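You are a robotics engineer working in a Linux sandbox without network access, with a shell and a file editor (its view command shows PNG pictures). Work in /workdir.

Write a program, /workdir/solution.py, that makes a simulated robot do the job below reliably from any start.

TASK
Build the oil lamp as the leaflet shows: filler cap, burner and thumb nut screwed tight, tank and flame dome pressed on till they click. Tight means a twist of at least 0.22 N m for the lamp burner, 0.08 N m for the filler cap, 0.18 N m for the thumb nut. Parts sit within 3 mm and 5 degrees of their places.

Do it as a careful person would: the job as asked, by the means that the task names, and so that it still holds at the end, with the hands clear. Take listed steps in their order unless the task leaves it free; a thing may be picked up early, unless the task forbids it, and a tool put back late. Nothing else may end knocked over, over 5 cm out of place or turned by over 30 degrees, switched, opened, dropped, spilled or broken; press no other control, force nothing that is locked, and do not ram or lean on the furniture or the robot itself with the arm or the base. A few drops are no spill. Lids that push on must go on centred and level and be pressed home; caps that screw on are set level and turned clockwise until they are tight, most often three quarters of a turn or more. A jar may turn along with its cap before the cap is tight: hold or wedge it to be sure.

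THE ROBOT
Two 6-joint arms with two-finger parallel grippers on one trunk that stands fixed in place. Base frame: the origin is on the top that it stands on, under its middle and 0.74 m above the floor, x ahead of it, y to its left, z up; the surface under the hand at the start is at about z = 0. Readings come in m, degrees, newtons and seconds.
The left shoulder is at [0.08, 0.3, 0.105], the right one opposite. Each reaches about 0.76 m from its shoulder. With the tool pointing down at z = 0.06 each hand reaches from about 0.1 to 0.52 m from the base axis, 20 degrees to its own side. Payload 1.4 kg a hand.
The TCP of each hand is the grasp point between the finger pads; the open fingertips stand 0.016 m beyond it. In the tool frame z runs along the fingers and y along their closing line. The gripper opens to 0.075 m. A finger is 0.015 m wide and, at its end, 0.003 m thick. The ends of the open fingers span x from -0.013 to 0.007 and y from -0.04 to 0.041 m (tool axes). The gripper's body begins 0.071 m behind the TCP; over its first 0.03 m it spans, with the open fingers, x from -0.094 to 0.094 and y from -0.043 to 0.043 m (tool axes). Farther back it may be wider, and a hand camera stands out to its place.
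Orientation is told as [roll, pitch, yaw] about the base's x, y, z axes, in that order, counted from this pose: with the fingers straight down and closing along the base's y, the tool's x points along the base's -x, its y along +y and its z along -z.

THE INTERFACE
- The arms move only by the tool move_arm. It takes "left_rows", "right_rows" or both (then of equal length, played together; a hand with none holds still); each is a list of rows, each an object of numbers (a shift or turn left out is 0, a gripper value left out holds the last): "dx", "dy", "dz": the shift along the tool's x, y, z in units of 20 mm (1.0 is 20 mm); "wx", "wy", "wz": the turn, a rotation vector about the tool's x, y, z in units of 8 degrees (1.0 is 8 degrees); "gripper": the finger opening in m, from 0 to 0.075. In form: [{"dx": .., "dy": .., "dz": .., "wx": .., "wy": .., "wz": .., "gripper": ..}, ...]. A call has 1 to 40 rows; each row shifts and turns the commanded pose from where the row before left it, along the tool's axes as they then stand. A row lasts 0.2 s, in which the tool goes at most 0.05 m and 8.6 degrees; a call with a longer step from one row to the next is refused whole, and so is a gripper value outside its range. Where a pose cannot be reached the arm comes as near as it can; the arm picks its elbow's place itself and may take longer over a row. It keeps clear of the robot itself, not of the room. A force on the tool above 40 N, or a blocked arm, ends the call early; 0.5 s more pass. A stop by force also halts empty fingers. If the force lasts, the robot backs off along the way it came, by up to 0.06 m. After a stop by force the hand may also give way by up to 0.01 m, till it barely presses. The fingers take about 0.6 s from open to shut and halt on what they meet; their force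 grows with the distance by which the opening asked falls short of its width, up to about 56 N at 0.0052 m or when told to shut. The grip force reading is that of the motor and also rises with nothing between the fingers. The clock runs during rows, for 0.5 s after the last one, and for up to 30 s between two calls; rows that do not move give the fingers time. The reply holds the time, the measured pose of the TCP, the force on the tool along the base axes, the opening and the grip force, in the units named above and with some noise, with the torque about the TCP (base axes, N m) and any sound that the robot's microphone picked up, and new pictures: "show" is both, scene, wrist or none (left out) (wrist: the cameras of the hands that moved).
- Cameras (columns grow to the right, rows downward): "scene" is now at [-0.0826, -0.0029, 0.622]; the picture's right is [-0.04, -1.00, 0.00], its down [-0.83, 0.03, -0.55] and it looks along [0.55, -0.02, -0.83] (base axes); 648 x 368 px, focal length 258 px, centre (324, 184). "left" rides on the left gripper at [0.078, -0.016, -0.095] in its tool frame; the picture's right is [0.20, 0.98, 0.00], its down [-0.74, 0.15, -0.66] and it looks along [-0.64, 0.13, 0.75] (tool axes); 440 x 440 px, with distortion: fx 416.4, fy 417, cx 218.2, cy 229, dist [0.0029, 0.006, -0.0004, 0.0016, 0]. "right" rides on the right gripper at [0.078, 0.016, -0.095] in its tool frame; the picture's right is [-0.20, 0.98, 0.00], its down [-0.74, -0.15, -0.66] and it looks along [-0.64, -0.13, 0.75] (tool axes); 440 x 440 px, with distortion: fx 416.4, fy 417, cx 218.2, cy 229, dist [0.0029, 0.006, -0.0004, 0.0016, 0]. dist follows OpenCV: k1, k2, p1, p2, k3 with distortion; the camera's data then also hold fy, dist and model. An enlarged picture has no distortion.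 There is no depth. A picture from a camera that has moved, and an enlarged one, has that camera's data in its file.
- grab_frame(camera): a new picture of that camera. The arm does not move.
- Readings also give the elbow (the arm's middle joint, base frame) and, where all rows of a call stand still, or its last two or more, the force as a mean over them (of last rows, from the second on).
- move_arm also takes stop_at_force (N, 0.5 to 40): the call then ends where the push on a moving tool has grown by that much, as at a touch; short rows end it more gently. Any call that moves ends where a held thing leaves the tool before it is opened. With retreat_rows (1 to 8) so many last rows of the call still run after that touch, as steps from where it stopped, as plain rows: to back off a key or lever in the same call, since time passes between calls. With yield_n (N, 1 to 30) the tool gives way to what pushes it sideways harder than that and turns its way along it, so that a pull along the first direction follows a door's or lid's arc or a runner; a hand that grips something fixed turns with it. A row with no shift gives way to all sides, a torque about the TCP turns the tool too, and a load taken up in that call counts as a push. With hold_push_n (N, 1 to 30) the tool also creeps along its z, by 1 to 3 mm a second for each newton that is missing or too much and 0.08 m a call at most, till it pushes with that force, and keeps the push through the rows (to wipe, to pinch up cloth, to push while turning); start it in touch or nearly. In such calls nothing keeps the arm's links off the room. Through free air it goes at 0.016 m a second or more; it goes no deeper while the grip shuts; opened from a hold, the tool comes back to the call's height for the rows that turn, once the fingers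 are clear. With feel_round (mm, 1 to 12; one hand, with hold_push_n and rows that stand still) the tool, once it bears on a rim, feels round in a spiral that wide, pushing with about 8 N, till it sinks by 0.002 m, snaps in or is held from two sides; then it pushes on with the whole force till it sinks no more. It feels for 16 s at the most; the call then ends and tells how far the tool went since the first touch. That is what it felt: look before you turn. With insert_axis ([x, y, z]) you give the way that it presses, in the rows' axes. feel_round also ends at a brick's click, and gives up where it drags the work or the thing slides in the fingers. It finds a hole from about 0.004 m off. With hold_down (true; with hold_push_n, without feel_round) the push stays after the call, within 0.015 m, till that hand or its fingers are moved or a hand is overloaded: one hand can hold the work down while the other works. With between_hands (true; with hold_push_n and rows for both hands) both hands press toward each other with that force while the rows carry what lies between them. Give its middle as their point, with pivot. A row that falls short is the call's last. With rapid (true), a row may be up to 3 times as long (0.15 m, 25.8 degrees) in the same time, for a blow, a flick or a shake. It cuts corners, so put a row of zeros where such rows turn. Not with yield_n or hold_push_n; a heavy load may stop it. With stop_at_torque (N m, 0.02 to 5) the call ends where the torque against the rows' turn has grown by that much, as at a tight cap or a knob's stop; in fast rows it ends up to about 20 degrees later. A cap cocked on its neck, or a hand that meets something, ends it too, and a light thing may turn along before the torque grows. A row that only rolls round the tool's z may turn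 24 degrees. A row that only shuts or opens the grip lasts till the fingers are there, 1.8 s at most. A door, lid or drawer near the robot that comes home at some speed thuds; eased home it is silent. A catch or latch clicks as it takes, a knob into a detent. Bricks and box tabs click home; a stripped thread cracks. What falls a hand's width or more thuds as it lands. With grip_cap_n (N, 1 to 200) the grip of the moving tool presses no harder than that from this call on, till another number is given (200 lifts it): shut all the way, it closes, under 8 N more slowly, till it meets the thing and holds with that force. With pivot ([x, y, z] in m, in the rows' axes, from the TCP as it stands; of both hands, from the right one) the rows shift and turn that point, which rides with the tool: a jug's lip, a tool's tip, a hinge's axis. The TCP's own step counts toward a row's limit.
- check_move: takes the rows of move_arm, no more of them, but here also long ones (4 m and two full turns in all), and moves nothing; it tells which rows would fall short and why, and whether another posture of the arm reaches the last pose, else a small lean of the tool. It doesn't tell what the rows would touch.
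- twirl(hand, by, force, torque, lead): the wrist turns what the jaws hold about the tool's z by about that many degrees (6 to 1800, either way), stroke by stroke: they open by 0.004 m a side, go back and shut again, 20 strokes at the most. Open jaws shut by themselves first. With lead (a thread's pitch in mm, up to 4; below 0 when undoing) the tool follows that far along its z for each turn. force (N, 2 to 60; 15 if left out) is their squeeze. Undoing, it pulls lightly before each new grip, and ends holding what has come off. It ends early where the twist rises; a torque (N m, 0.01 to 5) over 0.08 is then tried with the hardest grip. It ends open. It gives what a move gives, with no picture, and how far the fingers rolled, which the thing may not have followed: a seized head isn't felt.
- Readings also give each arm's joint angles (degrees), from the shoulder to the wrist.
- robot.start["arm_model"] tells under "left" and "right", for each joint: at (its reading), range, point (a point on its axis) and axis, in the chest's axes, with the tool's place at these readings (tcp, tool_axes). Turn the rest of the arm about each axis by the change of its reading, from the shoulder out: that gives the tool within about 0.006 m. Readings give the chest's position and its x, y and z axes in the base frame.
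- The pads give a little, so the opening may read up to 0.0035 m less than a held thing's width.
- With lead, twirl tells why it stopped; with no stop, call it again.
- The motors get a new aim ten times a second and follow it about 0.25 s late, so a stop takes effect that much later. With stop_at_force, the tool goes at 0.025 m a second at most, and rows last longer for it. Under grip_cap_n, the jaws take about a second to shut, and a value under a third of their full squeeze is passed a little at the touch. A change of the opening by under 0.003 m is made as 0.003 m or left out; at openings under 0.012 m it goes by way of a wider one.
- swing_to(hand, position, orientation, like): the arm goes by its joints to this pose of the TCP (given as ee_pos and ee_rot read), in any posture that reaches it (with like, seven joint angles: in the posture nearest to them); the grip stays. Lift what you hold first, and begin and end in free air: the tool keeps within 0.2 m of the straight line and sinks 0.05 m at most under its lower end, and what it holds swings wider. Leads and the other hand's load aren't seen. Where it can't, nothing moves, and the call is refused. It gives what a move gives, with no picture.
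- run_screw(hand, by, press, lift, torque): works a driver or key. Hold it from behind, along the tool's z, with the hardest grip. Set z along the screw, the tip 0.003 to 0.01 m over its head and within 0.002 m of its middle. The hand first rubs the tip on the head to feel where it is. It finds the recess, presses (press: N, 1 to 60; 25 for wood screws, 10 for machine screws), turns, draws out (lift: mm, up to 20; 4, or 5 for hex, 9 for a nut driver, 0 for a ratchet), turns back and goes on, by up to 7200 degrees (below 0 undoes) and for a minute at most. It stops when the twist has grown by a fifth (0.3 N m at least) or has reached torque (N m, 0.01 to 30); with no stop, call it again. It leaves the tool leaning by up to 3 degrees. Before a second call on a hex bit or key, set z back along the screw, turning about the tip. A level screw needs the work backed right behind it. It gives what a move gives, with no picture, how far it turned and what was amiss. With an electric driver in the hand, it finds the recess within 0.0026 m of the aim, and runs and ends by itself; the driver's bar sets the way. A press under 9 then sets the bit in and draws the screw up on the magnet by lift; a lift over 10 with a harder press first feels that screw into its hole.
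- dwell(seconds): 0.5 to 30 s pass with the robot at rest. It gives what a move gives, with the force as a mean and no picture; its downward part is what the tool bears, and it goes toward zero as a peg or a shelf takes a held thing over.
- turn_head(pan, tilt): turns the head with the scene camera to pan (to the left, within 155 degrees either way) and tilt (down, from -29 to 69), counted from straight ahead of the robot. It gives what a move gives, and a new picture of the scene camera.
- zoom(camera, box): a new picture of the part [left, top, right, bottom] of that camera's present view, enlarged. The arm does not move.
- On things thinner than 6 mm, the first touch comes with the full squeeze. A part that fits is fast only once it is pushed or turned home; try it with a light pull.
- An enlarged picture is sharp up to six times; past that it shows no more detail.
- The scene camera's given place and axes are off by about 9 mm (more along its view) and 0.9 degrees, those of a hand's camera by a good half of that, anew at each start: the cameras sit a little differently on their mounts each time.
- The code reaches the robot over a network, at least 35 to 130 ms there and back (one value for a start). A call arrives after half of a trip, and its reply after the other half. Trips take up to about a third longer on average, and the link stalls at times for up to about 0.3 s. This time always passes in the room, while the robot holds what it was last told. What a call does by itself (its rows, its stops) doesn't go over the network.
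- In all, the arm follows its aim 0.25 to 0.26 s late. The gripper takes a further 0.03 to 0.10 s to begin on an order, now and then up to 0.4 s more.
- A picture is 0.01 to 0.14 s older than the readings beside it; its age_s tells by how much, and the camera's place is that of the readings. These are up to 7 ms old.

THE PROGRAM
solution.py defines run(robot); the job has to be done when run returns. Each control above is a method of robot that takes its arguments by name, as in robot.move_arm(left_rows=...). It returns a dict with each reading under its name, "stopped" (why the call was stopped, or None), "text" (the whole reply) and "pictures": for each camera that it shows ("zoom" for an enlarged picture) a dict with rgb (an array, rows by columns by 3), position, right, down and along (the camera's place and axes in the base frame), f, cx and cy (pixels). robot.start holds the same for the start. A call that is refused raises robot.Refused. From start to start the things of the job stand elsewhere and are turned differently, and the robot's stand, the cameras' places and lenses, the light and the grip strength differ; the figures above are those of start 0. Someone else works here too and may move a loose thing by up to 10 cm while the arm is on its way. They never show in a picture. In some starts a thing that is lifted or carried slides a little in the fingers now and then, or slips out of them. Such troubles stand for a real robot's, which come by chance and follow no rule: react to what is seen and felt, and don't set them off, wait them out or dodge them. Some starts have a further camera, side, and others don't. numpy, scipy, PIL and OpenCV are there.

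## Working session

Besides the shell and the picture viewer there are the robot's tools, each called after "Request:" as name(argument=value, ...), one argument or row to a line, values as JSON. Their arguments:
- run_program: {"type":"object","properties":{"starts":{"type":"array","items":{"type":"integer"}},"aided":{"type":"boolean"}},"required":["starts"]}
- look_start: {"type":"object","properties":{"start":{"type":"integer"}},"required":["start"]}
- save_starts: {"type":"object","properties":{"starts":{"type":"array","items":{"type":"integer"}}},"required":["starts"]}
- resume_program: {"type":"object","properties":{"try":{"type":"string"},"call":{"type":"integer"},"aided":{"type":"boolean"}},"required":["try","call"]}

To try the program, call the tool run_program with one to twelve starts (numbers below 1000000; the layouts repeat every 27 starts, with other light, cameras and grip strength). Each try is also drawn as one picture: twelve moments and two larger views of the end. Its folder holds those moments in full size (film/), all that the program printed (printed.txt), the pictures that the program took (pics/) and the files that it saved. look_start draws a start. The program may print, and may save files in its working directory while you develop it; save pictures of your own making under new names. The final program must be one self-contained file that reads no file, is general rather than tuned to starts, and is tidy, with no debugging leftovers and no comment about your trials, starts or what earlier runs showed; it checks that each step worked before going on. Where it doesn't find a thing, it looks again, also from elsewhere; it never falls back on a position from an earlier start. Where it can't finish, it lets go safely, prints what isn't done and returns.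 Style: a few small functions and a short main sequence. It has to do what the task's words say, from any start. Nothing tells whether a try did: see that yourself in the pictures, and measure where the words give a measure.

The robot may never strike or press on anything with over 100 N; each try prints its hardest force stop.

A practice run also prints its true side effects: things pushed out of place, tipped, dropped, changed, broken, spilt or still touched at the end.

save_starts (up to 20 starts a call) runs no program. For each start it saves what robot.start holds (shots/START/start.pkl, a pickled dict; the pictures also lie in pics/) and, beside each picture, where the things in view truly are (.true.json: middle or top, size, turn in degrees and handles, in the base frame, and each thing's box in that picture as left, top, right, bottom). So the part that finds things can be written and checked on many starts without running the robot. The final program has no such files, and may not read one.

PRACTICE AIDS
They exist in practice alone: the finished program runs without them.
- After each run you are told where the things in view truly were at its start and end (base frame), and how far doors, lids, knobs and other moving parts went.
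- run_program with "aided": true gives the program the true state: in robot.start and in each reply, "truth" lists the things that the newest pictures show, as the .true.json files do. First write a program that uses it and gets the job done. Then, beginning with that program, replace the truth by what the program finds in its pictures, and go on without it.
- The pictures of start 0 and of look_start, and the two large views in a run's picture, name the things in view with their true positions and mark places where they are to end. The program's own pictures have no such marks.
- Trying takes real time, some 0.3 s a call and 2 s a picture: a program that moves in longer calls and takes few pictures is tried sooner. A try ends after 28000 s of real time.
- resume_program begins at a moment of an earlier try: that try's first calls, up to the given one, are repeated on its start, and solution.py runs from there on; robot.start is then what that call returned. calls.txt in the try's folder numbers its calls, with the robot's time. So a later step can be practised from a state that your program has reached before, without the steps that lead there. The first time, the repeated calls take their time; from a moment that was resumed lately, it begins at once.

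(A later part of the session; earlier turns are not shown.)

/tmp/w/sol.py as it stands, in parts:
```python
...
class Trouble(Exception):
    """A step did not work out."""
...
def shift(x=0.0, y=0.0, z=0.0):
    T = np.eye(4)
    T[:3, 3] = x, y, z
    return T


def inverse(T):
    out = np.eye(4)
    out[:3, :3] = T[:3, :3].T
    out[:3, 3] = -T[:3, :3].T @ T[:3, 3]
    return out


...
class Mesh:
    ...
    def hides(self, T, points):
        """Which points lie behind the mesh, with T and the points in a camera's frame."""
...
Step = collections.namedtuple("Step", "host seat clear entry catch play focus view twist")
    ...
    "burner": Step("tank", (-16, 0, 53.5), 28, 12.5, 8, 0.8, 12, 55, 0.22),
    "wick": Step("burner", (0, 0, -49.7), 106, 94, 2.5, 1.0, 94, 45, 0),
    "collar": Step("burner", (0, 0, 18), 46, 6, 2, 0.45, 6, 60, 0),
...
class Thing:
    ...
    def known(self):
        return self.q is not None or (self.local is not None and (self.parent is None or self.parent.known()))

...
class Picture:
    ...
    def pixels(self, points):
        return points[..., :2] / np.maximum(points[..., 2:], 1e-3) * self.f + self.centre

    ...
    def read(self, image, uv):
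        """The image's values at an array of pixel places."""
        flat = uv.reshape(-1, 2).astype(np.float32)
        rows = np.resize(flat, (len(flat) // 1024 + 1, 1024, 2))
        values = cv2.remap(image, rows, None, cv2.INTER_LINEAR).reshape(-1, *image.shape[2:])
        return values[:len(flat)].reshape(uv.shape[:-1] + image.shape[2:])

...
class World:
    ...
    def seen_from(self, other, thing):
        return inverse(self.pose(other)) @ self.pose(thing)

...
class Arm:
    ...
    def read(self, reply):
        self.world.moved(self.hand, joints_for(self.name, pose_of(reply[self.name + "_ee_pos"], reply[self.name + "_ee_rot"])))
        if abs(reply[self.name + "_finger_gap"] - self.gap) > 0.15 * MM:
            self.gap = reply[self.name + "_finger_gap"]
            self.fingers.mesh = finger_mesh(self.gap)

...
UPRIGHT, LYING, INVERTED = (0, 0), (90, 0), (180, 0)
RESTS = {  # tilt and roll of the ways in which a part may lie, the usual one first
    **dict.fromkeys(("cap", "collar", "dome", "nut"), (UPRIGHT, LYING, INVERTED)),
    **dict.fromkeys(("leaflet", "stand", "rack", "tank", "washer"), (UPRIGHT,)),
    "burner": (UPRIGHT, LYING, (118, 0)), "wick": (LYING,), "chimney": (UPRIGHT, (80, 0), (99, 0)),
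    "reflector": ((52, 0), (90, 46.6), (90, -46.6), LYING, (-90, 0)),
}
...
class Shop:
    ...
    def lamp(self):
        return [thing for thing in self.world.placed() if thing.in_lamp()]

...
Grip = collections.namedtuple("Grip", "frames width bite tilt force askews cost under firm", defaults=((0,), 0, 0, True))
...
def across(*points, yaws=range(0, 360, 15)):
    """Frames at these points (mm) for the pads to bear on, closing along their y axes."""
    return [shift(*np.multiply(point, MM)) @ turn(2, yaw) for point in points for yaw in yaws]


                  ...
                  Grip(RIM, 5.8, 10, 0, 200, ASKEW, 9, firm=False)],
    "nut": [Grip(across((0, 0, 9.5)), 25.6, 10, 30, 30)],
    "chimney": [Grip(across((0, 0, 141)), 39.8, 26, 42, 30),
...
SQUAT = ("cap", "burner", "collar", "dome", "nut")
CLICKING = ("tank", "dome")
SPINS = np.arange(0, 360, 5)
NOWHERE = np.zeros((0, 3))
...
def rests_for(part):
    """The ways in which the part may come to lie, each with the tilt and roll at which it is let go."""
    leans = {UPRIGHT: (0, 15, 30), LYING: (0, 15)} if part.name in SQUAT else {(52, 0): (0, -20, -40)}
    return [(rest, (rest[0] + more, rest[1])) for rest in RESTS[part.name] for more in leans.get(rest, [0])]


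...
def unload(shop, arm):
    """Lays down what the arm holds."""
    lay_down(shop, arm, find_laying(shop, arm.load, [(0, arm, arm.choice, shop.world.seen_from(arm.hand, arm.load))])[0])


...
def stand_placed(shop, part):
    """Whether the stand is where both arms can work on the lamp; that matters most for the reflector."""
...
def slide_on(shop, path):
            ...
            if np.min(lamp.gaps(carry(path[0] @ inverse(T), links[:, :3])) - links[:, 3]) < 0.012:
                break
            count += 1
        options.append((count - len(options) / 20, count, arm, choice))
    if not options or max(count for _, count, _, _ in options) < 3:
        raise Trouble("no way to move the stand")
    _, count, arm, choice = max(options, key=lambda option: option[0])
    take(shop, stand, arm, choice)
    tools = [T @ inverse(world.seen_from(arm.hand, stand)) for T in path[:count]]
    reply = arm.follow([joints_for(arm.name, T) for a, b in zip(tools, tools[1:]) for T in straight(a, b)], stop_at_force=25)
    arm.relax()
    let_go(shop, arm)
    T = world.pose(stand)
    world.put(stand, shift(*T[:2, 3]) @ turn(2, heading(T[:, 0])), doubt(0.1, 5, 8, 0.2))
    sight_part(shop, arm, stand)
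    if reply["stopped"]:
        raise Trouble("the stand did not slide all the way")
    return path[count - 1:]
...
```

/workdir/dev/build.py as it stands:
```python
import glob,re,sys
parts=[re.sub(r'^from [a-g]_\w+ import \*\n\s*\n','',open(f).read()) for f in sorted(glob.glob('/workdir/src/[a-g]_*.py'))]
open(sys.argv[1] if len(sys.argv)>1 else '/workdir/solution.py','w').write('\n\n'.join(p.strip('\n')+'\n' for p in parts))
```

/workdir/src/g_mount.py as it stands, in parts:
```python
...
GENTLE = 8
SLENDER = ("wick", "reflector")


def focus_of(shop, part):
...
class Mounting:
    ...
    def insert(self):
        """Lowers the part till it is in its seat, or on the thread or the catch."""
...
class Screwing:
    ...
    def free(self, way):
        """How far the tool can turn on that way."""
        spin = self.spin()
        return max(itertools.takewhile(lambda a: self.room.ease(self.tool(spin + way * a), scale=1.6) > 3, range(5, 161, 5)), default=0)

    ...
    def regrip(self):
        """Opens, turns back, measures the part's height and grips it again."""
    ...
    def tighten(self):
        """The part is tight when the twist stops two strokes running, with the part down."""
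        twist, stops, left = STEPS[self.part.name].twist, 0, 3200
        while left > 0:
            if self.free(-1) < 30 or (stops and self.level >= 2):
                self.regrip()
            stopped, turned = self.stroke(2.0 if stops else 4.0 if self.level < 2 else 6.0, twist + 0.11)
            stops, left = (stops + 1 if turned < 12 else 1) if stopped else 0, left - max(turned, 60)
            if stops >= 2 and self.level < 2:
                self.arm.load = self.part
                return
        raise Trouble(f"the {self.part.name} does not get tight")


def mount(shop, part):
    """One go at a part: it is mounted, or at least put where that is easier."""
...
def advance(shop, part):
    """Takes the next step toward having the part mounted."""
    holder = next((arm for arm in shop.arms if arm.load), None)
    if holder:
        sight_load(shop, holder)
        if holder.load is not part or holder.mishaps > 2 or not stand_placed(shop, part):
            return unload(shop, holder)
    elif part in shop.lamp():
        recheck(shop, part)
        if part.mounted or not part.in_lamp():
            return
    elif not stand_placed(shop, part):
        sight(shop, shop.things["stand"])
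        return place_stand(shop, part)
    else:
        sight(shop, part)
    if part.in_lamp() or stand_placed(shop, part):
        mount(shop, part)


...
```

```bash
cd /workdir && cat dev/f.sh dev/sum.sh dev/sub.py; cat dev/driver.py; cat dev/har.py | head -150
```

```text
#!/bin/bash
# usage: f.sh run from to [width] : trace lines, shortened
sed -n "$2,$3p" /workdir/runs/$1/trace.txt | grep -v ' ask ' | sed "s/{'grip_cap_n': /{c/; s/'stop_at_/'/; s/fingers [0-9.\/]*, //; s/  */ /g; s/ M \[[^]]*\]//; s/the commanded pose.*//" | cut -c1-${4:-150}; echo ------
#!/bin/bash
# summary of a batch
for d in /workdir/runs/$1_start*; do echo "--- ${d##*/}: $(grep '^== built' $d/trace.txt | awk '{printf "%s%s %s ", $3, ($4=="True"?"":"(NO)"), $5}')"; grep '^!!\|^== final\|^back\|Error' $d/trace.txt | uniq -c | cut -c5-200; done
def sub(p,*pairs):
    p='/workdir/src/'+p;s=open(p).read()
    for a,b in pairs:
        if isinstance(a,tuple):
            assert s.count(a[0])==1,(p,a[0],s.count(a[0]))
            i=s.index(a[0]);j=s.index(a[1],i+1) if a[1] else len(s);s=s[:i]+b+s[j:]
        else:
            assert s.count(a)==1,(p,a,s.count(a))
            s=s.replace(a,b)
    open(p,'w').write(s)
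import sys; sys.path.insert(0,'/workdir/dev')
from drv import *
def run(robot):
    go(robot)
"""dev harness: tracing, checkpoints"""
import sys,time,pickle,os,glob,re
sys.path[:0]=['/workdir/src','/workdir/dev']
import importlib
import f_job,e_shop,d_arm,c_vision
from f_job import *
try:
    import g_mount
    from g_mount import *
except ImportError: pass
from PIL import Image
np.set_printoptions(precision=1,suppress=True,linewidth=200)
TN={'leaflet':'leaflet','stand':'lamp stand','tank':'oil tank','rack':'lamp wick','reflector':'tin reflector','cap':'filler cap','washer':'cork washer','burner':'lamp burner','wick':'lamp wick','collar':'chimney collar','dome':'flame dome','nut':'thumb nut','chimney':'glass chimney'}
class S: n=0;f=None;shop=None;truth={};t0=time.time();pics=0;last=None;sim=0;save=True;raw=False
def T(*a):
    if S.f is None: S.f=open('trace.txt','a',buffering=1)
    print(*a,file=S.f)
def extra(r):
    return re.sub(r'stops so far[^|]*|; the commanded pose (is )?now[^|]*| \((left|right) hand\)|the force on the tool changed by as much as was asked','',' | '.join(l for l in r['text'].split('\n') if l.strip() and not l.startswith(('left_','right_','chest','head pan','truth','time:')) and 'joints allow' not in l and 'pics/' not in l))[:400]
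class Proxy:
    def __init__(s,robot): s.r=robot;s.start=robot.start;s.Refused=robot.Refused
    def __getattr__(s,name):
        if name.startswith('__') or name=='r': raise AttributeError(name)
        def f(**kw):
            r=getattr(s.r,name)(**kw);S.n+=1;S.last=r
            for t in r.get('truth',[]) or []: S.truth[t['name']]=t
            if name in('zoom','check_move'): return r
            h='left' if 'left_rows' in kw or kw.get('hand')=='left' else 'right';rows=kw.get(h+'_rows',[]);S.sim=r.get('time',0)
            o={k:(np.round(v,3).tolist() if not isinstance(v,(bool,str)) else v) for k,v in kw.items() if not k.endswith('rows')}
            T('#%d t%.0f %s %s n%d'%(S.n,S.sim,name.replace('move_arm',''),h[0].upper(),len(rows)),o or '','p',np.array(r[h+'_ee_pos'])*1e3,'F',np.array(r.get(h+'_mean force',r[h+'_wrist_force'])),'M',np.round(r[h+'_torque'],2).tolist(),'g%.1f/%.0f'%(r[h+'_finger_gap']*1e3,r[h+'_grasp_force']),extra(r))
            return r
        return f
def draw(w,pic,things,rgb,k=1):
    im=np.asarray(rgb).astype(np.uint8).copy()
    for t,ok in things:
        if not t.known(): continue
        P,n=w.edge_points(pic,t,160);uv=pic.pixels(carry(w.seen_from(pic.camera,t),P))
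        for u in np.round(uv).astype(int): im[u[1]-1:u[1]+1,u[0]-1:u[0]+1]=(0,255,255) if ok else (255,0,0)
    return im
_zoom=Shop.zoom
def zoom(s,*a):
    d=_zoom(s,*a);S.data=d;return d
Shop.zoom=zoom
_fit=Shop.fit;FITS=[]
def fit(s,pic,th,*a):
    S.pic=pic;b=s.world.seen_from(pic.camera,th);q=_fit(s,pic,th,*a);a=s.world.seen_from(pic.camera,th)
    if q: FITS.append((th,'%s %.2f/%.1f'%(th.name.split()[-1],q,1e3*length(carry(a,th.mesh.centre)-carry(b,th.mesh.centre)))))
    return q
Shop.fit=fit
_look=Shop.look
def look(s,cam,point,radius,things=()):
    FITS.clear()
    if S.raw: pre=pickle.dumps(s.world)
    seen=_look(s,cam,point,radius,things);pic=S.pic;miss=[t for t in things if t not in seen]
    T('  #%d look %s:'%(S.n,cam.name[0].upper()),', '.join(f for _,f in FITS),'MISS '+' '.join(t.name for t in miss) if miss else '')
    if S.save: Image.fromarray(draw(s.world,pic,[(t,1) for t in seen]+[(t,0) for t in miss],S.data['rgb'])).save('v%03d.jpg'%S.n,quality=88)
    if S.raw or (miss and things and things[-1] in miss): pickle.dump((pre if S.raw else pickle.dumps(s.world),cam.name,S.data,[t.name for t in things]),open('raw%03d.pkl'%S.n,'wb'))
    return seen
Shop.look=look
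_survey=Shop.survey;_over=Shop.overview
def overview(s,*a,**k):
    S.ov=_over(s,*a,**k);return S.ov
Shop.overview=overview
def survey(s,*a,**k):
    try: return _survey(s,*a,**k)
    finally:
        S.pic=None
        if getattr(S,'ov',None) is not None:
            Image.fromarray(draw(s.world,S.ov,[(t,1) for t in s.things.values()],S.ov.rgb)).save('v%03d_survey.jpg'%S.n,quality=85);S.ov=None
        T('  survey',report(s))
Shop.survey=survey
_find=Shop.find
def find(s,pic,th,*a,**k):
    t=time.time();r=_find(s,pic,th,*a,**k);FINDS.append(th.name)
    S.pic=None
    if not r or S.n>23 or time.time()-t>6: T('  find',th.name,r,'%.1fs'%(time.time()-t))
    return r
Shop.find=find
def report(s,only=None):
    o=[]
    for n,t in s.things.items():
        if only and n not in only or t.mounted: continue
        if not t.known(): o.append(n+' ?');continue
        P=s.world.pose(t);c=carry(P,t.mesh.centre);tr=S.truth.get(TN[n])
        o.append('%s %s'%(n,np.round((c-(tr['centre'] if tr and n not in('rack','leaflet') else 0))*1e3).astype(int).tolist())+(' L%d'%lean(P) if lean(P)>3 else ''))
    return '; '.join(o).replace(', ',',')
def traced(mod,name,show=lambda *a,**k:''):
    f=getattr(mod,name)
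    def g(*a,**k):
        T('>',name,*[x.name for x in a if hasattr(x,'name')],*[ch(x) for x in a if isinstance(x,Choice)],'(real %.0fs)'%(time.time()-S.t0));return f(*a,**k)
    for m in (f_job,sys.modules.get('g_mount'),sys.modules[__name__]):
        if m and hasattr(m,name): setattr(m,name,g)
for n in('take','lay_down','let_go','slide_on','set_aside'): traced(f_job,n)
for n in('mount','recover','recheck'): traced(g_mount,n)
traced(f_job,'unload');traced(g_mount,'make_room')
def gprint(*a):
    T('!!',getattr(S,'part',''),*a)
    if a and isinstance(a[0],Exception) and not isinstance(a[0],Trouble):
        import traceback;T('!! Error\n'+'\n'.join(l[:160] for l in traceback.format_exc().split('\n') if '^^' not in l and 'har.py' not in l and "T('>'" not in l)[-900:])
g_mount.print=gprint
_bear=Shop.take_bearings
def take_bearings(s,pic):
    x=s.world.x;data=S.data;ok=_bear(s,pic);w=s.world;sv=w.x,w.P;FITS.clear()
    seen=[(t,s.fit(pic,t)) for t in s.things.values() if t.known() and t.name!='leaflet'];w.x,w.P=sv
    T('  #%d bearings'%S.n,pic.camera.name,ok,', '.join(f for _,f in FITS))
    pic.camera.name=='scene' or Image.fromarray(draw(w,pic,seen,data['rgb'])).save('v%03d.jpg'%S.n,quality=88)
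    if S.raw: pickle.dump((pickle.dumps(w),pic.camera.name,data,[]),open('raw%03d.pkl'%S.n,'wb'))
    return ok
Shop.take_bearings=take_bearings
_follow=Arm.follow
def follow(s,path,*a,**k):
    q0=s.hand.q;r=_follow(s,path,*a,**k)
    if S.joints: T('     dq',np.round(s.readings(path[-1])-q0,2).tolist(),'err',np.round(s.hand.q-s.readings(path[-1]),2).tolist(),s.way.astype(int).tolist())
    return r
Arm.follow=follow;S.joints=False
def rel(job):
    X=inverse(job.shop.seat_of(job.part))@job.world.pose(job.part);w=job.world
    tr=S.truth.get(TN[job.part.name]);th=S.truth.get(TN[job.host.name])
    e=''
    if tr and th and job.host.name!='stand':
        d=carry(w.pose(job.part),job.part.mesh.centre)-carry(w.pose(job.host),job.host.mesh.centre)-np.subtract(tr['centre'],th['centre']);e='err %s ttilt %s'%(d*1e3,tr.get('tilt'))
    return 'rel %s lean %.1f yaw %.0f %s'%(X[:3,3]*1e3,lean(X),heading(X[:,0]),e)
def traced_m(name):
    f=getattr(Mounting,name)
    def g(s,*a,**k):
        r=f(s,*a,**k);T('  <',name,*[round(x,1) for x in a if np.isscalar(x)],rel(s));return r
    setattr(Mounting,name,g)
for n in('measure','push','finish'): traced_m(n)
def traced_s(name):
    f=getattr(Screwing,name)
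    def g(s,*a,**k):
        r=f(s,*a,**k);tr=S.truth.get(TN[s.part.name]);T('  <',name,a,r and (r[0],round(r[1])),'level %.2f'%s.level,'off %.1f %.1f %.1f'%off_seat(s.shop,s.part),'true z %.1f yaw %.0f'%(tr['centre'][2]*1e3,tr['yaw']) if tr else '');return r
    setattr(Screwing,name,g)
for n in('stroke','regrip'): traced_s(n)
def checkpoint(shop,tag,**kw):
    r=shop.robot;shop.robot=None
    pickle.dump((shop,S.n,S.truth,kw),open('cp_%s.pkl'%tag,'wb'));shop.robot=r;T('== checkpoint',tag,'call',S.n)
def restore(robot,run,tag):
    shop,S.n,S.truth,kw=pickle.load(open('/workdir/runs/%s/cp_%s.pkl'%(run,tag),'rb'));shop.robot=Proxy(robot)
    for n,t in shop.things.items():
        new={x.name:x for x in make_things()}[n];t.mesh,t.blocks=new.mesh,new.blocks
    return shop
def calib(shop):
    for a in shop.arms:
        x=shop.world.x;sd=np.sqrt(np.diag(shop.world.P))
        T('  calib',a.name,np.degrees(x[a.hand.slot][:6]).round(2).tolist(),'sd',np.degrees(sd[a.hand.slot][:6]).round(2).tolist(),'cam',np.degrees(x[a.camera.slot][:3]).round(2).tolist(),(x[a.camera.slot][3:]*1e3).round(1).tolist())
def ch(c): return 'w%.0f f%d t%d a%d'%(c.grip.width,[i for i,f in enumerate(c.grip.frames) if f is c.frame or np.allclose(f,c.frame)][0],c.tilt,c.askew)
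_rec=g_mount.recover
def recover(shop):
    r=shop.robot;shop.robot=None;pickle.dump((shop,dict(S.truth)),open('trouble%03d.pkl'%S.n,'wb'));shop.robot=r
```

```bash
cd /workdir && bash dev/sum.sh 032 | cut -c1-220 | head -120
```

```text
--- 032_start27: tank t282 cap t458 washer t522 burner t763 wick t845 collar t925 dome t1001 reflector t1182 nut t1961 chimney t2135 
  1 !! nut: the right arm was stopped: out of reach
  1 !! nut: the nut does not get tight
  1 !! chimney: the lamp is built
  1 == final tank 0.9/0.0/0.2 cap 0.3/0.9/1.7 washer 1.5/0.2/0.2 burner 0.1/0.5/0.7 wick 0.6/-0.2/0.5 collar 1.2/0.3/0.2 dome 0.2/0.0/0.4 reflector 1.9/1.1/2.2 nut 1.4/1.7/0.9 chimney 0.8/-0.0/0.2
--- 032_start28: tank t364 cap t557 washer t708 burner t956 wick t1050 collar t1173 dome t1276 reflector t1387 nut t1799 chimney t1877 
  1 !! washer: the left arm was stopped: stopped in row 34 (left hand): the held thing left the tool; the commanded pose is now the measured one
  1 !! chimney: the lamp is built
  1 == final tank 0.7/0.4/0.1 cap 0.1/0.6/0.4 washer 1.0/0.2/0.2 burner 0.2/0.6/0.3 wick 0.9/-0.1/0.5 collar 0.8/0.2/0.4 dome 0.2/-0.1/0.6 reflector 1.0/0.6/1.3 nut 0.3/1.0/0.5 chimney 0.2/-0.2/0.
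--- 032_start29: tank t480 cap t650 washer t732 burner t958 wick(NO) t1444 
  1 !! tank: the tank is not where it was
  1 !! tank: the dome is not where it was
  1 !! wick: the right arm was stopped: stopped in row 6 (right hand): the force on the tool changed by as much as was asked; the commanded pose now lies on the row's line, as far along as the too
  2 !! wick: no free way for the left arm
 19 !! wick: no way to move the wick
  1 !! wick: no free way for the right arm
  1 !! wick: not done: wick, collar, dome, reflector, nut, chimney
  1 == final tank 0.5/0.2/0.2 cap 0.1/0.6/0.7 washer 0.5/0.2/0.4 burner 0.2/0.5/0.2
--- 032_start30: tank t735 cap t926 washer t1055 burner t1306 wick t1379 collar t1459 dome t1529 reflector t1869 nut t2220 chimney t2298 
  2 !! tank: the stand did not slide all the way
  2 !! tank: the stand is not where it was
  1 !! tank: the stand did not slide all the way
  1 !! tank: the stand is not where it was
  1 !! washer: the left hand has no proper grip
  1 !! reflector: a pose is out of reach
  1 !! chimney: the lamp is built
  1 == final tank 0.6/-0.2/0.2 cap 0.3/0.9/2.2 washer 0.4/0.3/0.6 burner 0.3/0.6/0.1 wick 0.6/0.1/0.1 collar 1.0/0.6/0.5 dome 0.3/0.1/0.4 reflector 0.7/-0.2/0.8 nut 0.5/1.4/1.2 chimney 0.5/-0.4/0.
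--- 032_start31: tank t259 cap t466 washer t546 burner t814 wick t932 collar t1038 dome t1146 reflector t1263 nut t1670 chimney t1786 
  1 !! chimney: the lamp is built
  1 == final tank 1.0/0.5/0.4 cap 0.2/2.1/7.6 washer 0.9/0.2/0.5 burner 0.3/0.8/0.2 wick 1.2/-0.1/2.0 collar 1.0/-0.1/0.3 dome 0.2/-0.3/0.4 reflector 0.8/0.4/1.1 nut 0.1/1.1/0.9 chimney 0.7/0.3/0.
--- 032_start33: tank t371 cap t537 washer t610 burner t826 wick t930 collar t1007 dome t1100 reflector t1206 nut t1599 chimney t1677 
  1 !! chimney: the lamp is built
  1 == final tank 0.5/0.2/0.3 cap 0.1/0.6/0.7 washer 0.6/0.2/0.4 burner 0.2/0.5/0.2 wick 1.0/-0.3/0.4 collar 0.9/0.3/0.2 dome 0.1/-0.1/0.1 reflector 1.0/0.6/1.4 nut 1.3/1.5/0.5 chimney 0.8/0.2/0.6
--- 032_start34: tank t421 cap t606 washer t674 burner t928 wick t1008 collar t1092 dome t1199 reflector t1314 nut t1792 chimney t1868 
  1 !! tank: the stand did not slide all the way
  1 !! nut: the right arm was stopped: out of reach
  1 !! chimney: the lamp is built
  1 == final tank 0.5/0.3/0.4 cap 0.4/0.9/1.4 washer 0.6/0.3/0.6 burner 0.4/0.7/0.6 wick 1.0/-0.2/0.4 collar 0.8/0.2/0.1 dome 0.1/-0.2/0.5 reflector 0.9/0.5/1.2 nut 0.2/1.0/0.5 chimney 1.8/-0.4/0.
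--- 032_start35: tank t225 cap t408 washer t478 burner t910 wick t1016 collar t1110 dome t1187 reflector t1447 nut t1812 chimney t1899 
  1 !! reflector: the left arm was stopped: stopped in row 6 (left hand): the held thing left the tool; the commanded pose is now the measured one
  1 !! chimney: the lamp is built
  1 == final tank 1.0/0.3/0.4 cap 0.2/0.6/0.5 washer 1.5/0.1/0.1 burner 0.1/0.7/0.3 wick 0.2/-0.1/0.8 collar 0.6/0.2/0.1 dome 0.1/-0.3/0.2 reflector 0.7/0.3/1.0 nut 0.4/0.8/0.4 chimney 1.9/-0.2/0.
--- 032_start40: tank t355 cap t536 washer t601 burner t842 wick t921 collar t1020 dome t1090 reflector t1192 nut t1572 chimney t1647 
  1 !! chimney: the lamp is built
  1 == final tank 1.0/0.4/0.5 cap 0.1/0.6/0.4 washer 0.5/0.3/0.4 burner 0.2/0.6/0.0 wick 0.7/-0.3/0.4 collar 1.3/0.2/0.2 dome 0.2/-0.3/0.6 reflector 1.0/0.5/1.5 nut 0.9/1.1/1.3 chimney 0.6/-1.0/0.
```

```bash
cd /workdir && ls runs/032_start31 | grep -v '^v[0-9]\|^raw' | head -30; grep -n '> mount cap\|built cap' runs/032_start31/trace.txt; awk '/> mount cap/,/== built cap/' runs/032_start31/trace.txt | grep '<' | cut -c1-150 | tail -32
```

```text
calls.txt
cp_ready.pkl
film
film.png
pics
printed.txt
review028.pkl
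review048.pkl
review683.pkl
solution.py
trace.txt
167:> mount cap (real 364s)
297:== built cap True t466 real 562 cpu 90
  < measure rel [ 5.1  0.4 33.1] lean 1.2 yaw 160 
  < measure rel [-1.4 -1.3 24.9] lean 0.3 yaw 160 
  < measure rel [ 0.  -0.7 24.2] lean 0.4 yaw 160 
  < measure rel [ 0.  -0.6 24.2] lean 0.4 yaw 160 
  < measure rel [ 0.8  0.9 14. ] lean 0.2 yaw 159 
  < measure rel [ 0.3  1.2 13. ] lean 0.4 yaw 160 
  < measure rel [ 0.4  0.4 12.6] lean 0.4 yaw 160 
  < push 14.6 8 rel [-0.4 -0.1  4.4] lean 0.7 yaw 160 
  < measure rel [-0.   0.1  4.3] lean 0.6 yaw 160 
  < stroke (6.0, 0.19) (False, 95) level 3.95 off 0.1 4.3 0.6 
  < regrip () None level 4.07 off 0.0 4.1 0.2 
  < stroke (6.0, 0.19) (False, 156) level 3.42 off 0.0 4.1 0.2 
  < regrip () None level 3.03 off 0.1 3.0 0.3 
  < stroke (6.0, 0.19) (False, 156) level 2.38 off 0.1 3.0 0.3 
  < regrip () None level 2.25 off 0.1 2.3 0.8 
  < stroke (6.0, 0.19) (False, 156) level 1.61 off 0.1 2.3 0.8 
  < regrip () None level 1.42 off 0.1 1.4 1.0 
  < stroke (4.0, 0.19) (False, 160) level 0.76 off 0.1 1.4 1.0 
  < regrip () None level 0.63 off 0.1 0.6 0.2 
  < stroke (4.0, 0.19) (True, 11) level 0.59 off 0.1 0.6 0.2 
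  < stroke (2.0, 0.19) (True, 14) level 0.53 off 0.1 0.6 0.2 
  < stroke (2.0, 0.19) (True, 2) level 0.52 off 0.1 0.6 0.2 
  < finish rel [-0.  -0.   0.7] lean 5.4 yaw -0 
```

```bash
cd /workdir && awk '/> mount nut/,/== built nut/' runs/032_start27/trace.txt | grep -v ' ask ' | grep '<\|^>\|!!' | cut -c1-130 | awk 'NR<45 || NR%6==0' | head -90
```

```text
> mount nut (real 1431s)
> take nut right w26 f5 t-35 a0 (real 1449s)
!! nut: the right arm was stopped: out of reach
> recover (real 1465s)
> mount nut (real 1496s)
  < measure rel [ 0.5  0.8 38.3] lean 0.2 yaw -45 
  < measure rel [ 0.3 -0.5 25.4] lean 0.4 yaw -44 
  < measure rel [ 0.2 -0.8 25.2] lean 1.1 yaw -44 
  < measure rel [-0.9 -0.4 14.8] lean 2.1 yaw -43 
  < measure rel [-0.1 -0.4 15.2] lean 2.5 yaw -43 
  < measure rel [ 0.3 -0.2 15.8] lean 3.8 yaw -45 
  < push 17.2 8 rel [ 0.  -1.4  7.2] lean 1.0 yaw -46 
  < measure rel [-0.2 -0.5  7.3] lean 1.1 yaw -46 
  < regrip () None level 5.74 off 0.4 5.7 0.6 
  < stroke (6.0, 0.29) (False, 5) level 5.71 off 0.4 5.7 0.6 
  < regrip () None level 4.96 off 0.6 5.0 0.2 
  < stroke (6.0, 0.29) (False, 5) level 4.94 off 0.6 5.0 0.2 
  < regrip () None level 4.69 off 0.6 4.7 0.6 
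  < stroke (6.0, 0.29) (False, 5) level 4.66 off 0.6 4.7 0.6 
  < regrip () None level 4.51 off 0.5 4.5 0.5 
  < stroke (6.0, 0.29) (False, 5) level 4.49 off 0.5 4.5 0.5 
  < regrip () None level 4.62 off 0.5 4.6 0.4 
  < stroke (6.0, 0.29) (False, 5) level 4.60 off 0.5 4.6 0.4 
  < regrip () None level 4.57 off 0.5 4.6 0.6 
  < stroke (6.0, 0.29) (False, 5) level 4.54 off 0.5 4.6 0.6 
  < regrip () None level 4.61 off 0.5 4.6 0.6 
  < stroke (6.0, 0.29) (False, 5) level 4.59 off 0.5 4.6 0.6 
  < regrip () None level 4.75 off 0.5 4.7 0.6 
  < stroke (6.0, 0.29) (False, 6) level 4.72 off 0.5 4.7 0.6 
  < regrip () None level 4.76 off 0.5 4.8 0.4 
  < stroke (6.0, 0.29) (False, 5) level 4.74 off 0.5 4.8 0.4 
  < regrip () None level 4.65 off 0.5 4.7 0.7 
  < stroke (6.0, 0.29) (False, 5) level 4.63 off 0.5 4.7 0.7 
  < regrip () None level 4.62 off 0.5 4.6 0.7 
  < stroke (6.0, 0.29) (False, 5) level 4.60 off 0.5 4.6 0.7 
  < regrip () None level 4.61 off 0.4 4.6 0.2 
  < stroke (6.0, 0.29) (False, 5) level 4.59 off 0.4 4.6 0.2 
  < regrip () None level 4.69 off 0.6 4.7 0.3 
  < stroke (6.0, 0.29) (False, 6) level 4.67 off 0.6 4.7 0.3 
  < regrip () None level 4.78 off 0.6 4.8 0.5 
  < stroke (6.0, 0.29) (False, 5) level 4.76 off 0.6 4.8 0.5 
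  < regrip () None level 4.55 off 0.4 4.5 0.5 
  < stroke (6.0, 0.29) (False, 5) level 4.52 off 0.4 4.5 0.5 
  < regrip () None level 4.59 off 0.5 4.6 0.6 
  < regrip () None level 4.56 off 0.5 4.6 0.4 
  < regrip () None level 4.77 off 0.6 4.8 0.4 
  < regrip () None level 4.71 off 0.5 4.7 0.6 
  < regrip () None level 4.61 off 0.4 4.6 0.8 
  < regrip () None level 4.66 off 0.5 4.7 0.5 
  < regrip () None level 4.61 off 0.4 4.6 0.4 
  < regrip () None level 4.62 off 0.4 4.6 0.7 
  < regrip () None level 4.54 off 0.4 4.5 0.8 
  < regrip () None level 4.55 off 0.4 4.6 0.9 
  < regrip () None level 4.46 off 0.3 4.5 0.7 
  < regrip () None level 4.49 off 0.3 4.5 0.5 
  < regrip () None level 4.28 off 0.3 4.3 0.9 
  < regrip () None level 4.50 off 0.4 4.5 0.8 
> take nut right w26 f11 t40 a0 (real 2082s)
  < regrip () None level 6.24 off 0.1 6.2 0.2 
  < regrip () None level 5.31 off 0.1 5.3 0.2 
  < regrip () None level 4.43 off 0.1 4.4 0.0 
  < regrip () None level 3.39 off 0.2 3.4 0.2 
  < regrip () None level 2.47 off 0.1 2.5 0.2 
  < finish rel [-1.  -0.5  0.9] lean 1.2 yaw 0 
```

```bash
cd /workdir && grep -n 'slide_on\|!!' runs/032_start30/trace.txt | head -20; awk '/> slide_on/{c++} c>=1 && c<=3' runs/032_start30/trace.txt | grep -v ' ask ' | sed "s/{'grip_cap_n': /{c/; s/'stop_at_/'/; s/fingers [0-9.\/]*, //; s/  */ /g; s/the commanded pose.*//" | grep -A6 'c200}.*g6[0-9]' | cut -c1-200 | head -50
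```

```text
90:> slide_on (real 261s)
110:!! tank: the stand did not slide all the way
125:> slide_on (real 328s)
144:!! tank: the stand did not slide all the way
160:> slide_on (real 388s)
182:!! tank: the stand is not where it was
200:> slide_on (real 462s)
226:!! tank: the stand is not where it was
248:> slide_on (real 551s)
272:!! tank: the stand did not slide all the way
294:> slide_on (real 625s)
316:!! tank: the stand is not where it was
338:> slide_on (real 721s)
560:!! washer: the left hand has no proper grip
980:!! reflector: a pose is out of reach
1442:!! chimney: the lamp is built
#105 t211 L n1 {c200} p [400. 232.8 27.4] F [ 3.7 -1.3 0.5] M [0.15, 0.4, -0.08] g67.2/52 
#106 t217 L n40 {'force': 25} p [308.6 222.9 30. ] F [-4.2 -4.4 -2.7] M [-0.03, 0.09, -0.03] g17.6/2 | stopped in row 19: the force on the tool passed its limit at 40 N (the readings are from after th
#107 t218 L n1 p [307.2 219. 29.9] F [-6.3 -4.8 -0.1] M [-0.08, 0.01, -0.38] g4.0/51 
> let_go left (real 283s)
#108 t219 L n1 {c200} p [319.2 231.7 30.8] F [-1.7 -1. -0.8] M [-0.02, -0.01, 0.02] g75.0/0 
#109 t221 L n6 p [326.8 235. 65.9] F [-0. 0.4 -1. ] M [-0.02, -0.02, 0.0] g75.0/0 
 #110 look L: stand 0.53/32.1 
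--
#143 t271 L n1 {c200} p [332.7 238.7 28.6] F [-2.7 -1. 1.2] M [0.52, -0.58, -0.14] g67.2/51 
#144 t274 L n40 {'force': 25} p [315.7 212.8 30.1] F [-3.7 -1.4 -1.6] M [-0.01, 0.05, 0.02] g37.4/2 | stopped in row 8: the force on the tool passed its limit at 40 N (the readings are from after the 
#145 t275 L n1 p [308.7 202.4 29.5] F [-6. -3.6 -0.7] M [-0.34, 0.04, -0.09] g4.0/51 
> let_go left (real 347s)
#146 t276 L n1 {c200} p [318.6 214.7 30.9] F [-1.6 -0.8 -0.6] M [0.01, 0.04, 0.02] g75.0/0 
#147 t278 L n6 p [316.7 213.6 65.5] F [ 0.8 0.3 -0.8] M [0.0, 0.01, 0.01] g75.0/0 
 #148 look L: stand 0.55/29.5 
--
#184 t332 L n1 {c200} p [330.3 222.3 28. ] F [0.6 2.5 1.7] M [-0.63, 0.11, 0.07] g67.2/50 
#185 t338 L n40 {'force': 25} p [269.3 146.3 28.4] F [2.2 2.4 0.4] M [-0.17, 0.14, -0.66] g4.8/51 | stopped in row 17: the held thing left the tool
#186 t339 L n1 p [269.4 146.3 28.4] F [2.4 2.4 0.4] M [-0.23, 0.15, -0.66] g4.8/51 
> let_go left (real 411s)
#187 t340 L n1 {c200} p [265.2 141.4 28.5] F [1.2 0.2 0.6] M [-0.02, -0.04, 0.0] g74.8/0 
#188 t342 L n6 p [259.8 137.2 62.3] F [ 0.5 -0.2 -0.9] M [0.03, -0.02, 0.0] g75.0/0 
 #189 look L: cap 0.71/1.1, burner 0.57/0.8, chimney 0.31/0.3 MISS stand
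```

```bash
cd /workdir && grep -n 'def guesses' -A32 src/c_vision.py; cat dev/drv.py | head -80
```

```text
363:    def guesses(self, picture, thing, rests, spots, step):
364-        """Scores and poses, best first, of the thing lying in one of the rests at one of the spots."""
365-        view = inverse(self.pose(picture.camera))
366-        mesh, likeness, fresh = thing.mesh, picture.likeness(thing.colour), 1 - np.float32(0.6) * self.covered(picture)
367-        middles = carry(view, spots + carry(rests[0], mesh.centre))
368-        if not len(spots) or middles[:, 2].max() < 0.03:
369-            return []
370-        scale = picture.f / np.median(middles[middles[:, 2] > 0.03, 2])
371-        nearby = cv2.blur(likeness, (int(1.2 * mesh.radius * scale) + 1,) * 2)
372-        spots = spots[(picture.read(nearby, picture.pixels(middles)) > 0.06) & (middles[:, 2] > 0.03)]
373-        cell = np.unique(spots // (0.16 * picture.f / scale), axis=0, return_inverse=True)[1].ravel()
374-        found = []
375-        for group, rest in itertools.product([spots[cell == c] for c in np.unique(cell)], rests):
376-            T = view @ shift(*group.mean(0)) @ rest
377-            eye, moves = inverse(T)[:3, 3], (group - group.mean(0))[:, None] @ view[:3, :3].T
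378-            inside = carry(T, mesh.samples(40, eye))
379-            colour = picture.read(likeness, picture.pixels(inside[~mesh.hides(T, inside)] + moves)).mean(1)
380-            good = np.flatnonzero(colour > max(0.12, 0.5 * colour.max()))
381-            if len(good):
382-                points, normals = edge_points(picture, mesh, T, 120)
383-                seen = ~mesh.hides(T, carry(T, points))
384-                uv = picture.pixels(carry(T, points[seen]) + moves[good])
385-                score = match(picture, uv, normals[seen], int(np.ceil(0.7 * step * scale))) + 0.3 * colour[good]
386-                score *= picture.read(fresh, uv).mean(1)
387-                found.append((score.max(), shift(*group[good[score.argmax()]]) @ rest))
388-        return sorted(found, key=lambda guess: -guess[0])
389-
390-    def search(self, picture, thing, rests, spots, step, doubt_of, tries):
391-        """Tries the best guesses in turn; gives the merit and the fitted pose of each."""
392-        saved = self.x.copy(), self.P.copy(), thing.parent, thing.local
393-        tried, results, spacing = [], [], (0.12 if thing.name == "rack" else 0.3) * thing.mesh.radius
394-        for _, T in self.guesses(picture, thing, rests, spots, step):
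395-            if len(tried) < tries and all(apart(thing.mesh, T, other) > spacing for other in tried):
from har import *
def final(shop):
    o=[]
    for n in STEPS:
        t=shop.things[n]
        if t.known() and t.mounted: o.append('%s %.1f/%.1f/%.1f'%(n,*off_seat(shop,t)))
    T('== final',' '.join(o))
_build=g_mount.build
def build(shop,part):
    S.part=part.name+':'
    if part.name=='tank': calib(shop);T(report(shop));checkpoint(shop,'ready')
    r=_build(shop,part);T('== built',part.name,r,'t%.0f real %.0f cpu %.0f'%(S.sim,time.time()-S.t0,time.process_time()));S.shop=shop
    return r
g_mount.build=build
def go(robot):
    try: g_mount.run(Proxy(robot));final(S.shop)
    except Exception:
        import traceback;T('!! CRASH\n'+'\n'.join(l[:160] for l in traceback.format_exc().split('\n') if '^^' not in l and 'har.py' not in l and "T('>'" not in l)[-900:])
def twist_probe(n):
    f=Screwing.tighten
    def g(sc):
        f(sc);arm=sc.arm;s0=sc.spin();A=arm.aim;ax=shift(*(arm.aim@inverse(sc.grasp))[:3,3]);o=[]
        for k in range(1,n):
            r=arm.play([ax@turn(2,-1.5*k)@inverse(ax)@A]*4);o.append('%.1f:%.1f/%.2f'%(1.5*k,wrapped(s0-sc.spin()),r[arm.name+'_torque'][2])+extra(r))
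        T('== TW',sc.part.name,*o);arm.relax()
    Screwing.tighten=g
```

```bash
cd /workdir && python3 - <<'E'
import sys; sys.path.insert(0,'dev'); from sub import sub
sub('b_things.py',('"wick": Step("burner", (0, 0, -49.7), 106, 94, 2.5,','"wick": Step("burner", (0, 0, -49.7), 106, 94, 7,'))
sub('c_vision.py',('''            colour = picture.read(likeness, picture.pixels(inside[~mesh.hides(T, inside)] + moves)).mean(1)
''','''            inside = inside[~mesh.hides(T, inside)]
            colour = picture.read(likeness, picture.pixels(inside + moves)).sum(1) / max(len(inside), 1)
'''))
sub('f_job.py',('"nut": [Grip(across((0, 0, 9.5)), 25.6, 10, 30, 30)]','"nut": [Grip(across((0, 0, 9.5)), 25.6, 10, 30, 45)]'),
('CLICKING = ("tank", "dome")\n','SLENDER = ("wick", "reflector")\nCLICKING = ("tank", "dome")\n'),
('''    leans = {UPRIGHT: (0, 15, 30), LYING: (0, 15)} if part.name in SQUAT else {(52, 0): (0, -20, -40)}
''','''    leans = {UPRIGHT: (0, 15, 30), LYING: (0, 15)} if part.name in SQUAT else {}
    if part.name in SLENDER:
        leans = {RESTS[part.name][0]: (0, -20, -40)}
'''),
('''    tools = [T @ inverse(world.seen_from(arm.hand, stand)) for T in path[:count]]
''','''    grasp = world.seen_from(stand, arm.hand)
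    tools = [shift(z=0.004 * (0 < i < count - 1)) @ path[i] @ grasp for i in range(count)]
'''))
sub('g_mount.py',('SLENDER = ("wick", "reflector")\n',''),
('''            if self.free(-1) < 30 or (stops and self.level >= 2):
                self.regrip()
''','''            if self.free(-1) < 30 or (stops and self.level >= 2):
                self.regrip()
            if self.free(-1) < 15:
                raise Trouble(f"no room to turn the {self.part.name}")
'''),
('''        if holder.load is not part or holder.mishaps > 2 or not stand_placed(shop, part):
            return unload(shop, holder)
    elif part in shop.lamp():
''','''        worthwhile = holder.load is part and holder.mishaps % 4 < 3 and shop.things["stand"].known()
        return mount(shop, part) if worthwhile else unload(shop, holder)
    if part in shop.lamp():
'''))
E
sed -n '/^def advance/,/^def attempt/p' src/g_mount.py; python3 dev/build.py /tmp/w/sol.py && python3 dev/lint.py
```

```text
def advance(shop, part):
    """Takes the next step toward having the part mounted."""
    holder = next((arm for arm in shop.arms if arm.load), None)
    if holder:
        sight_load(shop, holder)
        worthwhile = holder.load is part and holder.mishaps % 4 < 3 and shop.things["stand"].known()
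        return mount(shop, part) if worthwhile else unload(shop, holder)
    if part in shop.lamp():
        recheck(shop, part)
        if part.mounted or not part.in_lamp():
            return
    elif not stand_placed(shop, part):
        sight(shop, shop.things["stand"])
        return place_stand(shop, part)
    else:
        sight(shop, part)
    if part.in_lamp() or stand_placed(shop, part):
        mount(shop, part)


def attempt(shop, task, *arguments):
unused {'run'}
unused methods []
2380 lines; long 6
```

```bash
cd /workdir && cat solution.py; cp -r src bak/src_033
```

```text
import sys; sys.path.insert(0,'/workdir/dev')
from drv import *
twist_probe(7)
def run(robot):
    go(robot)
```

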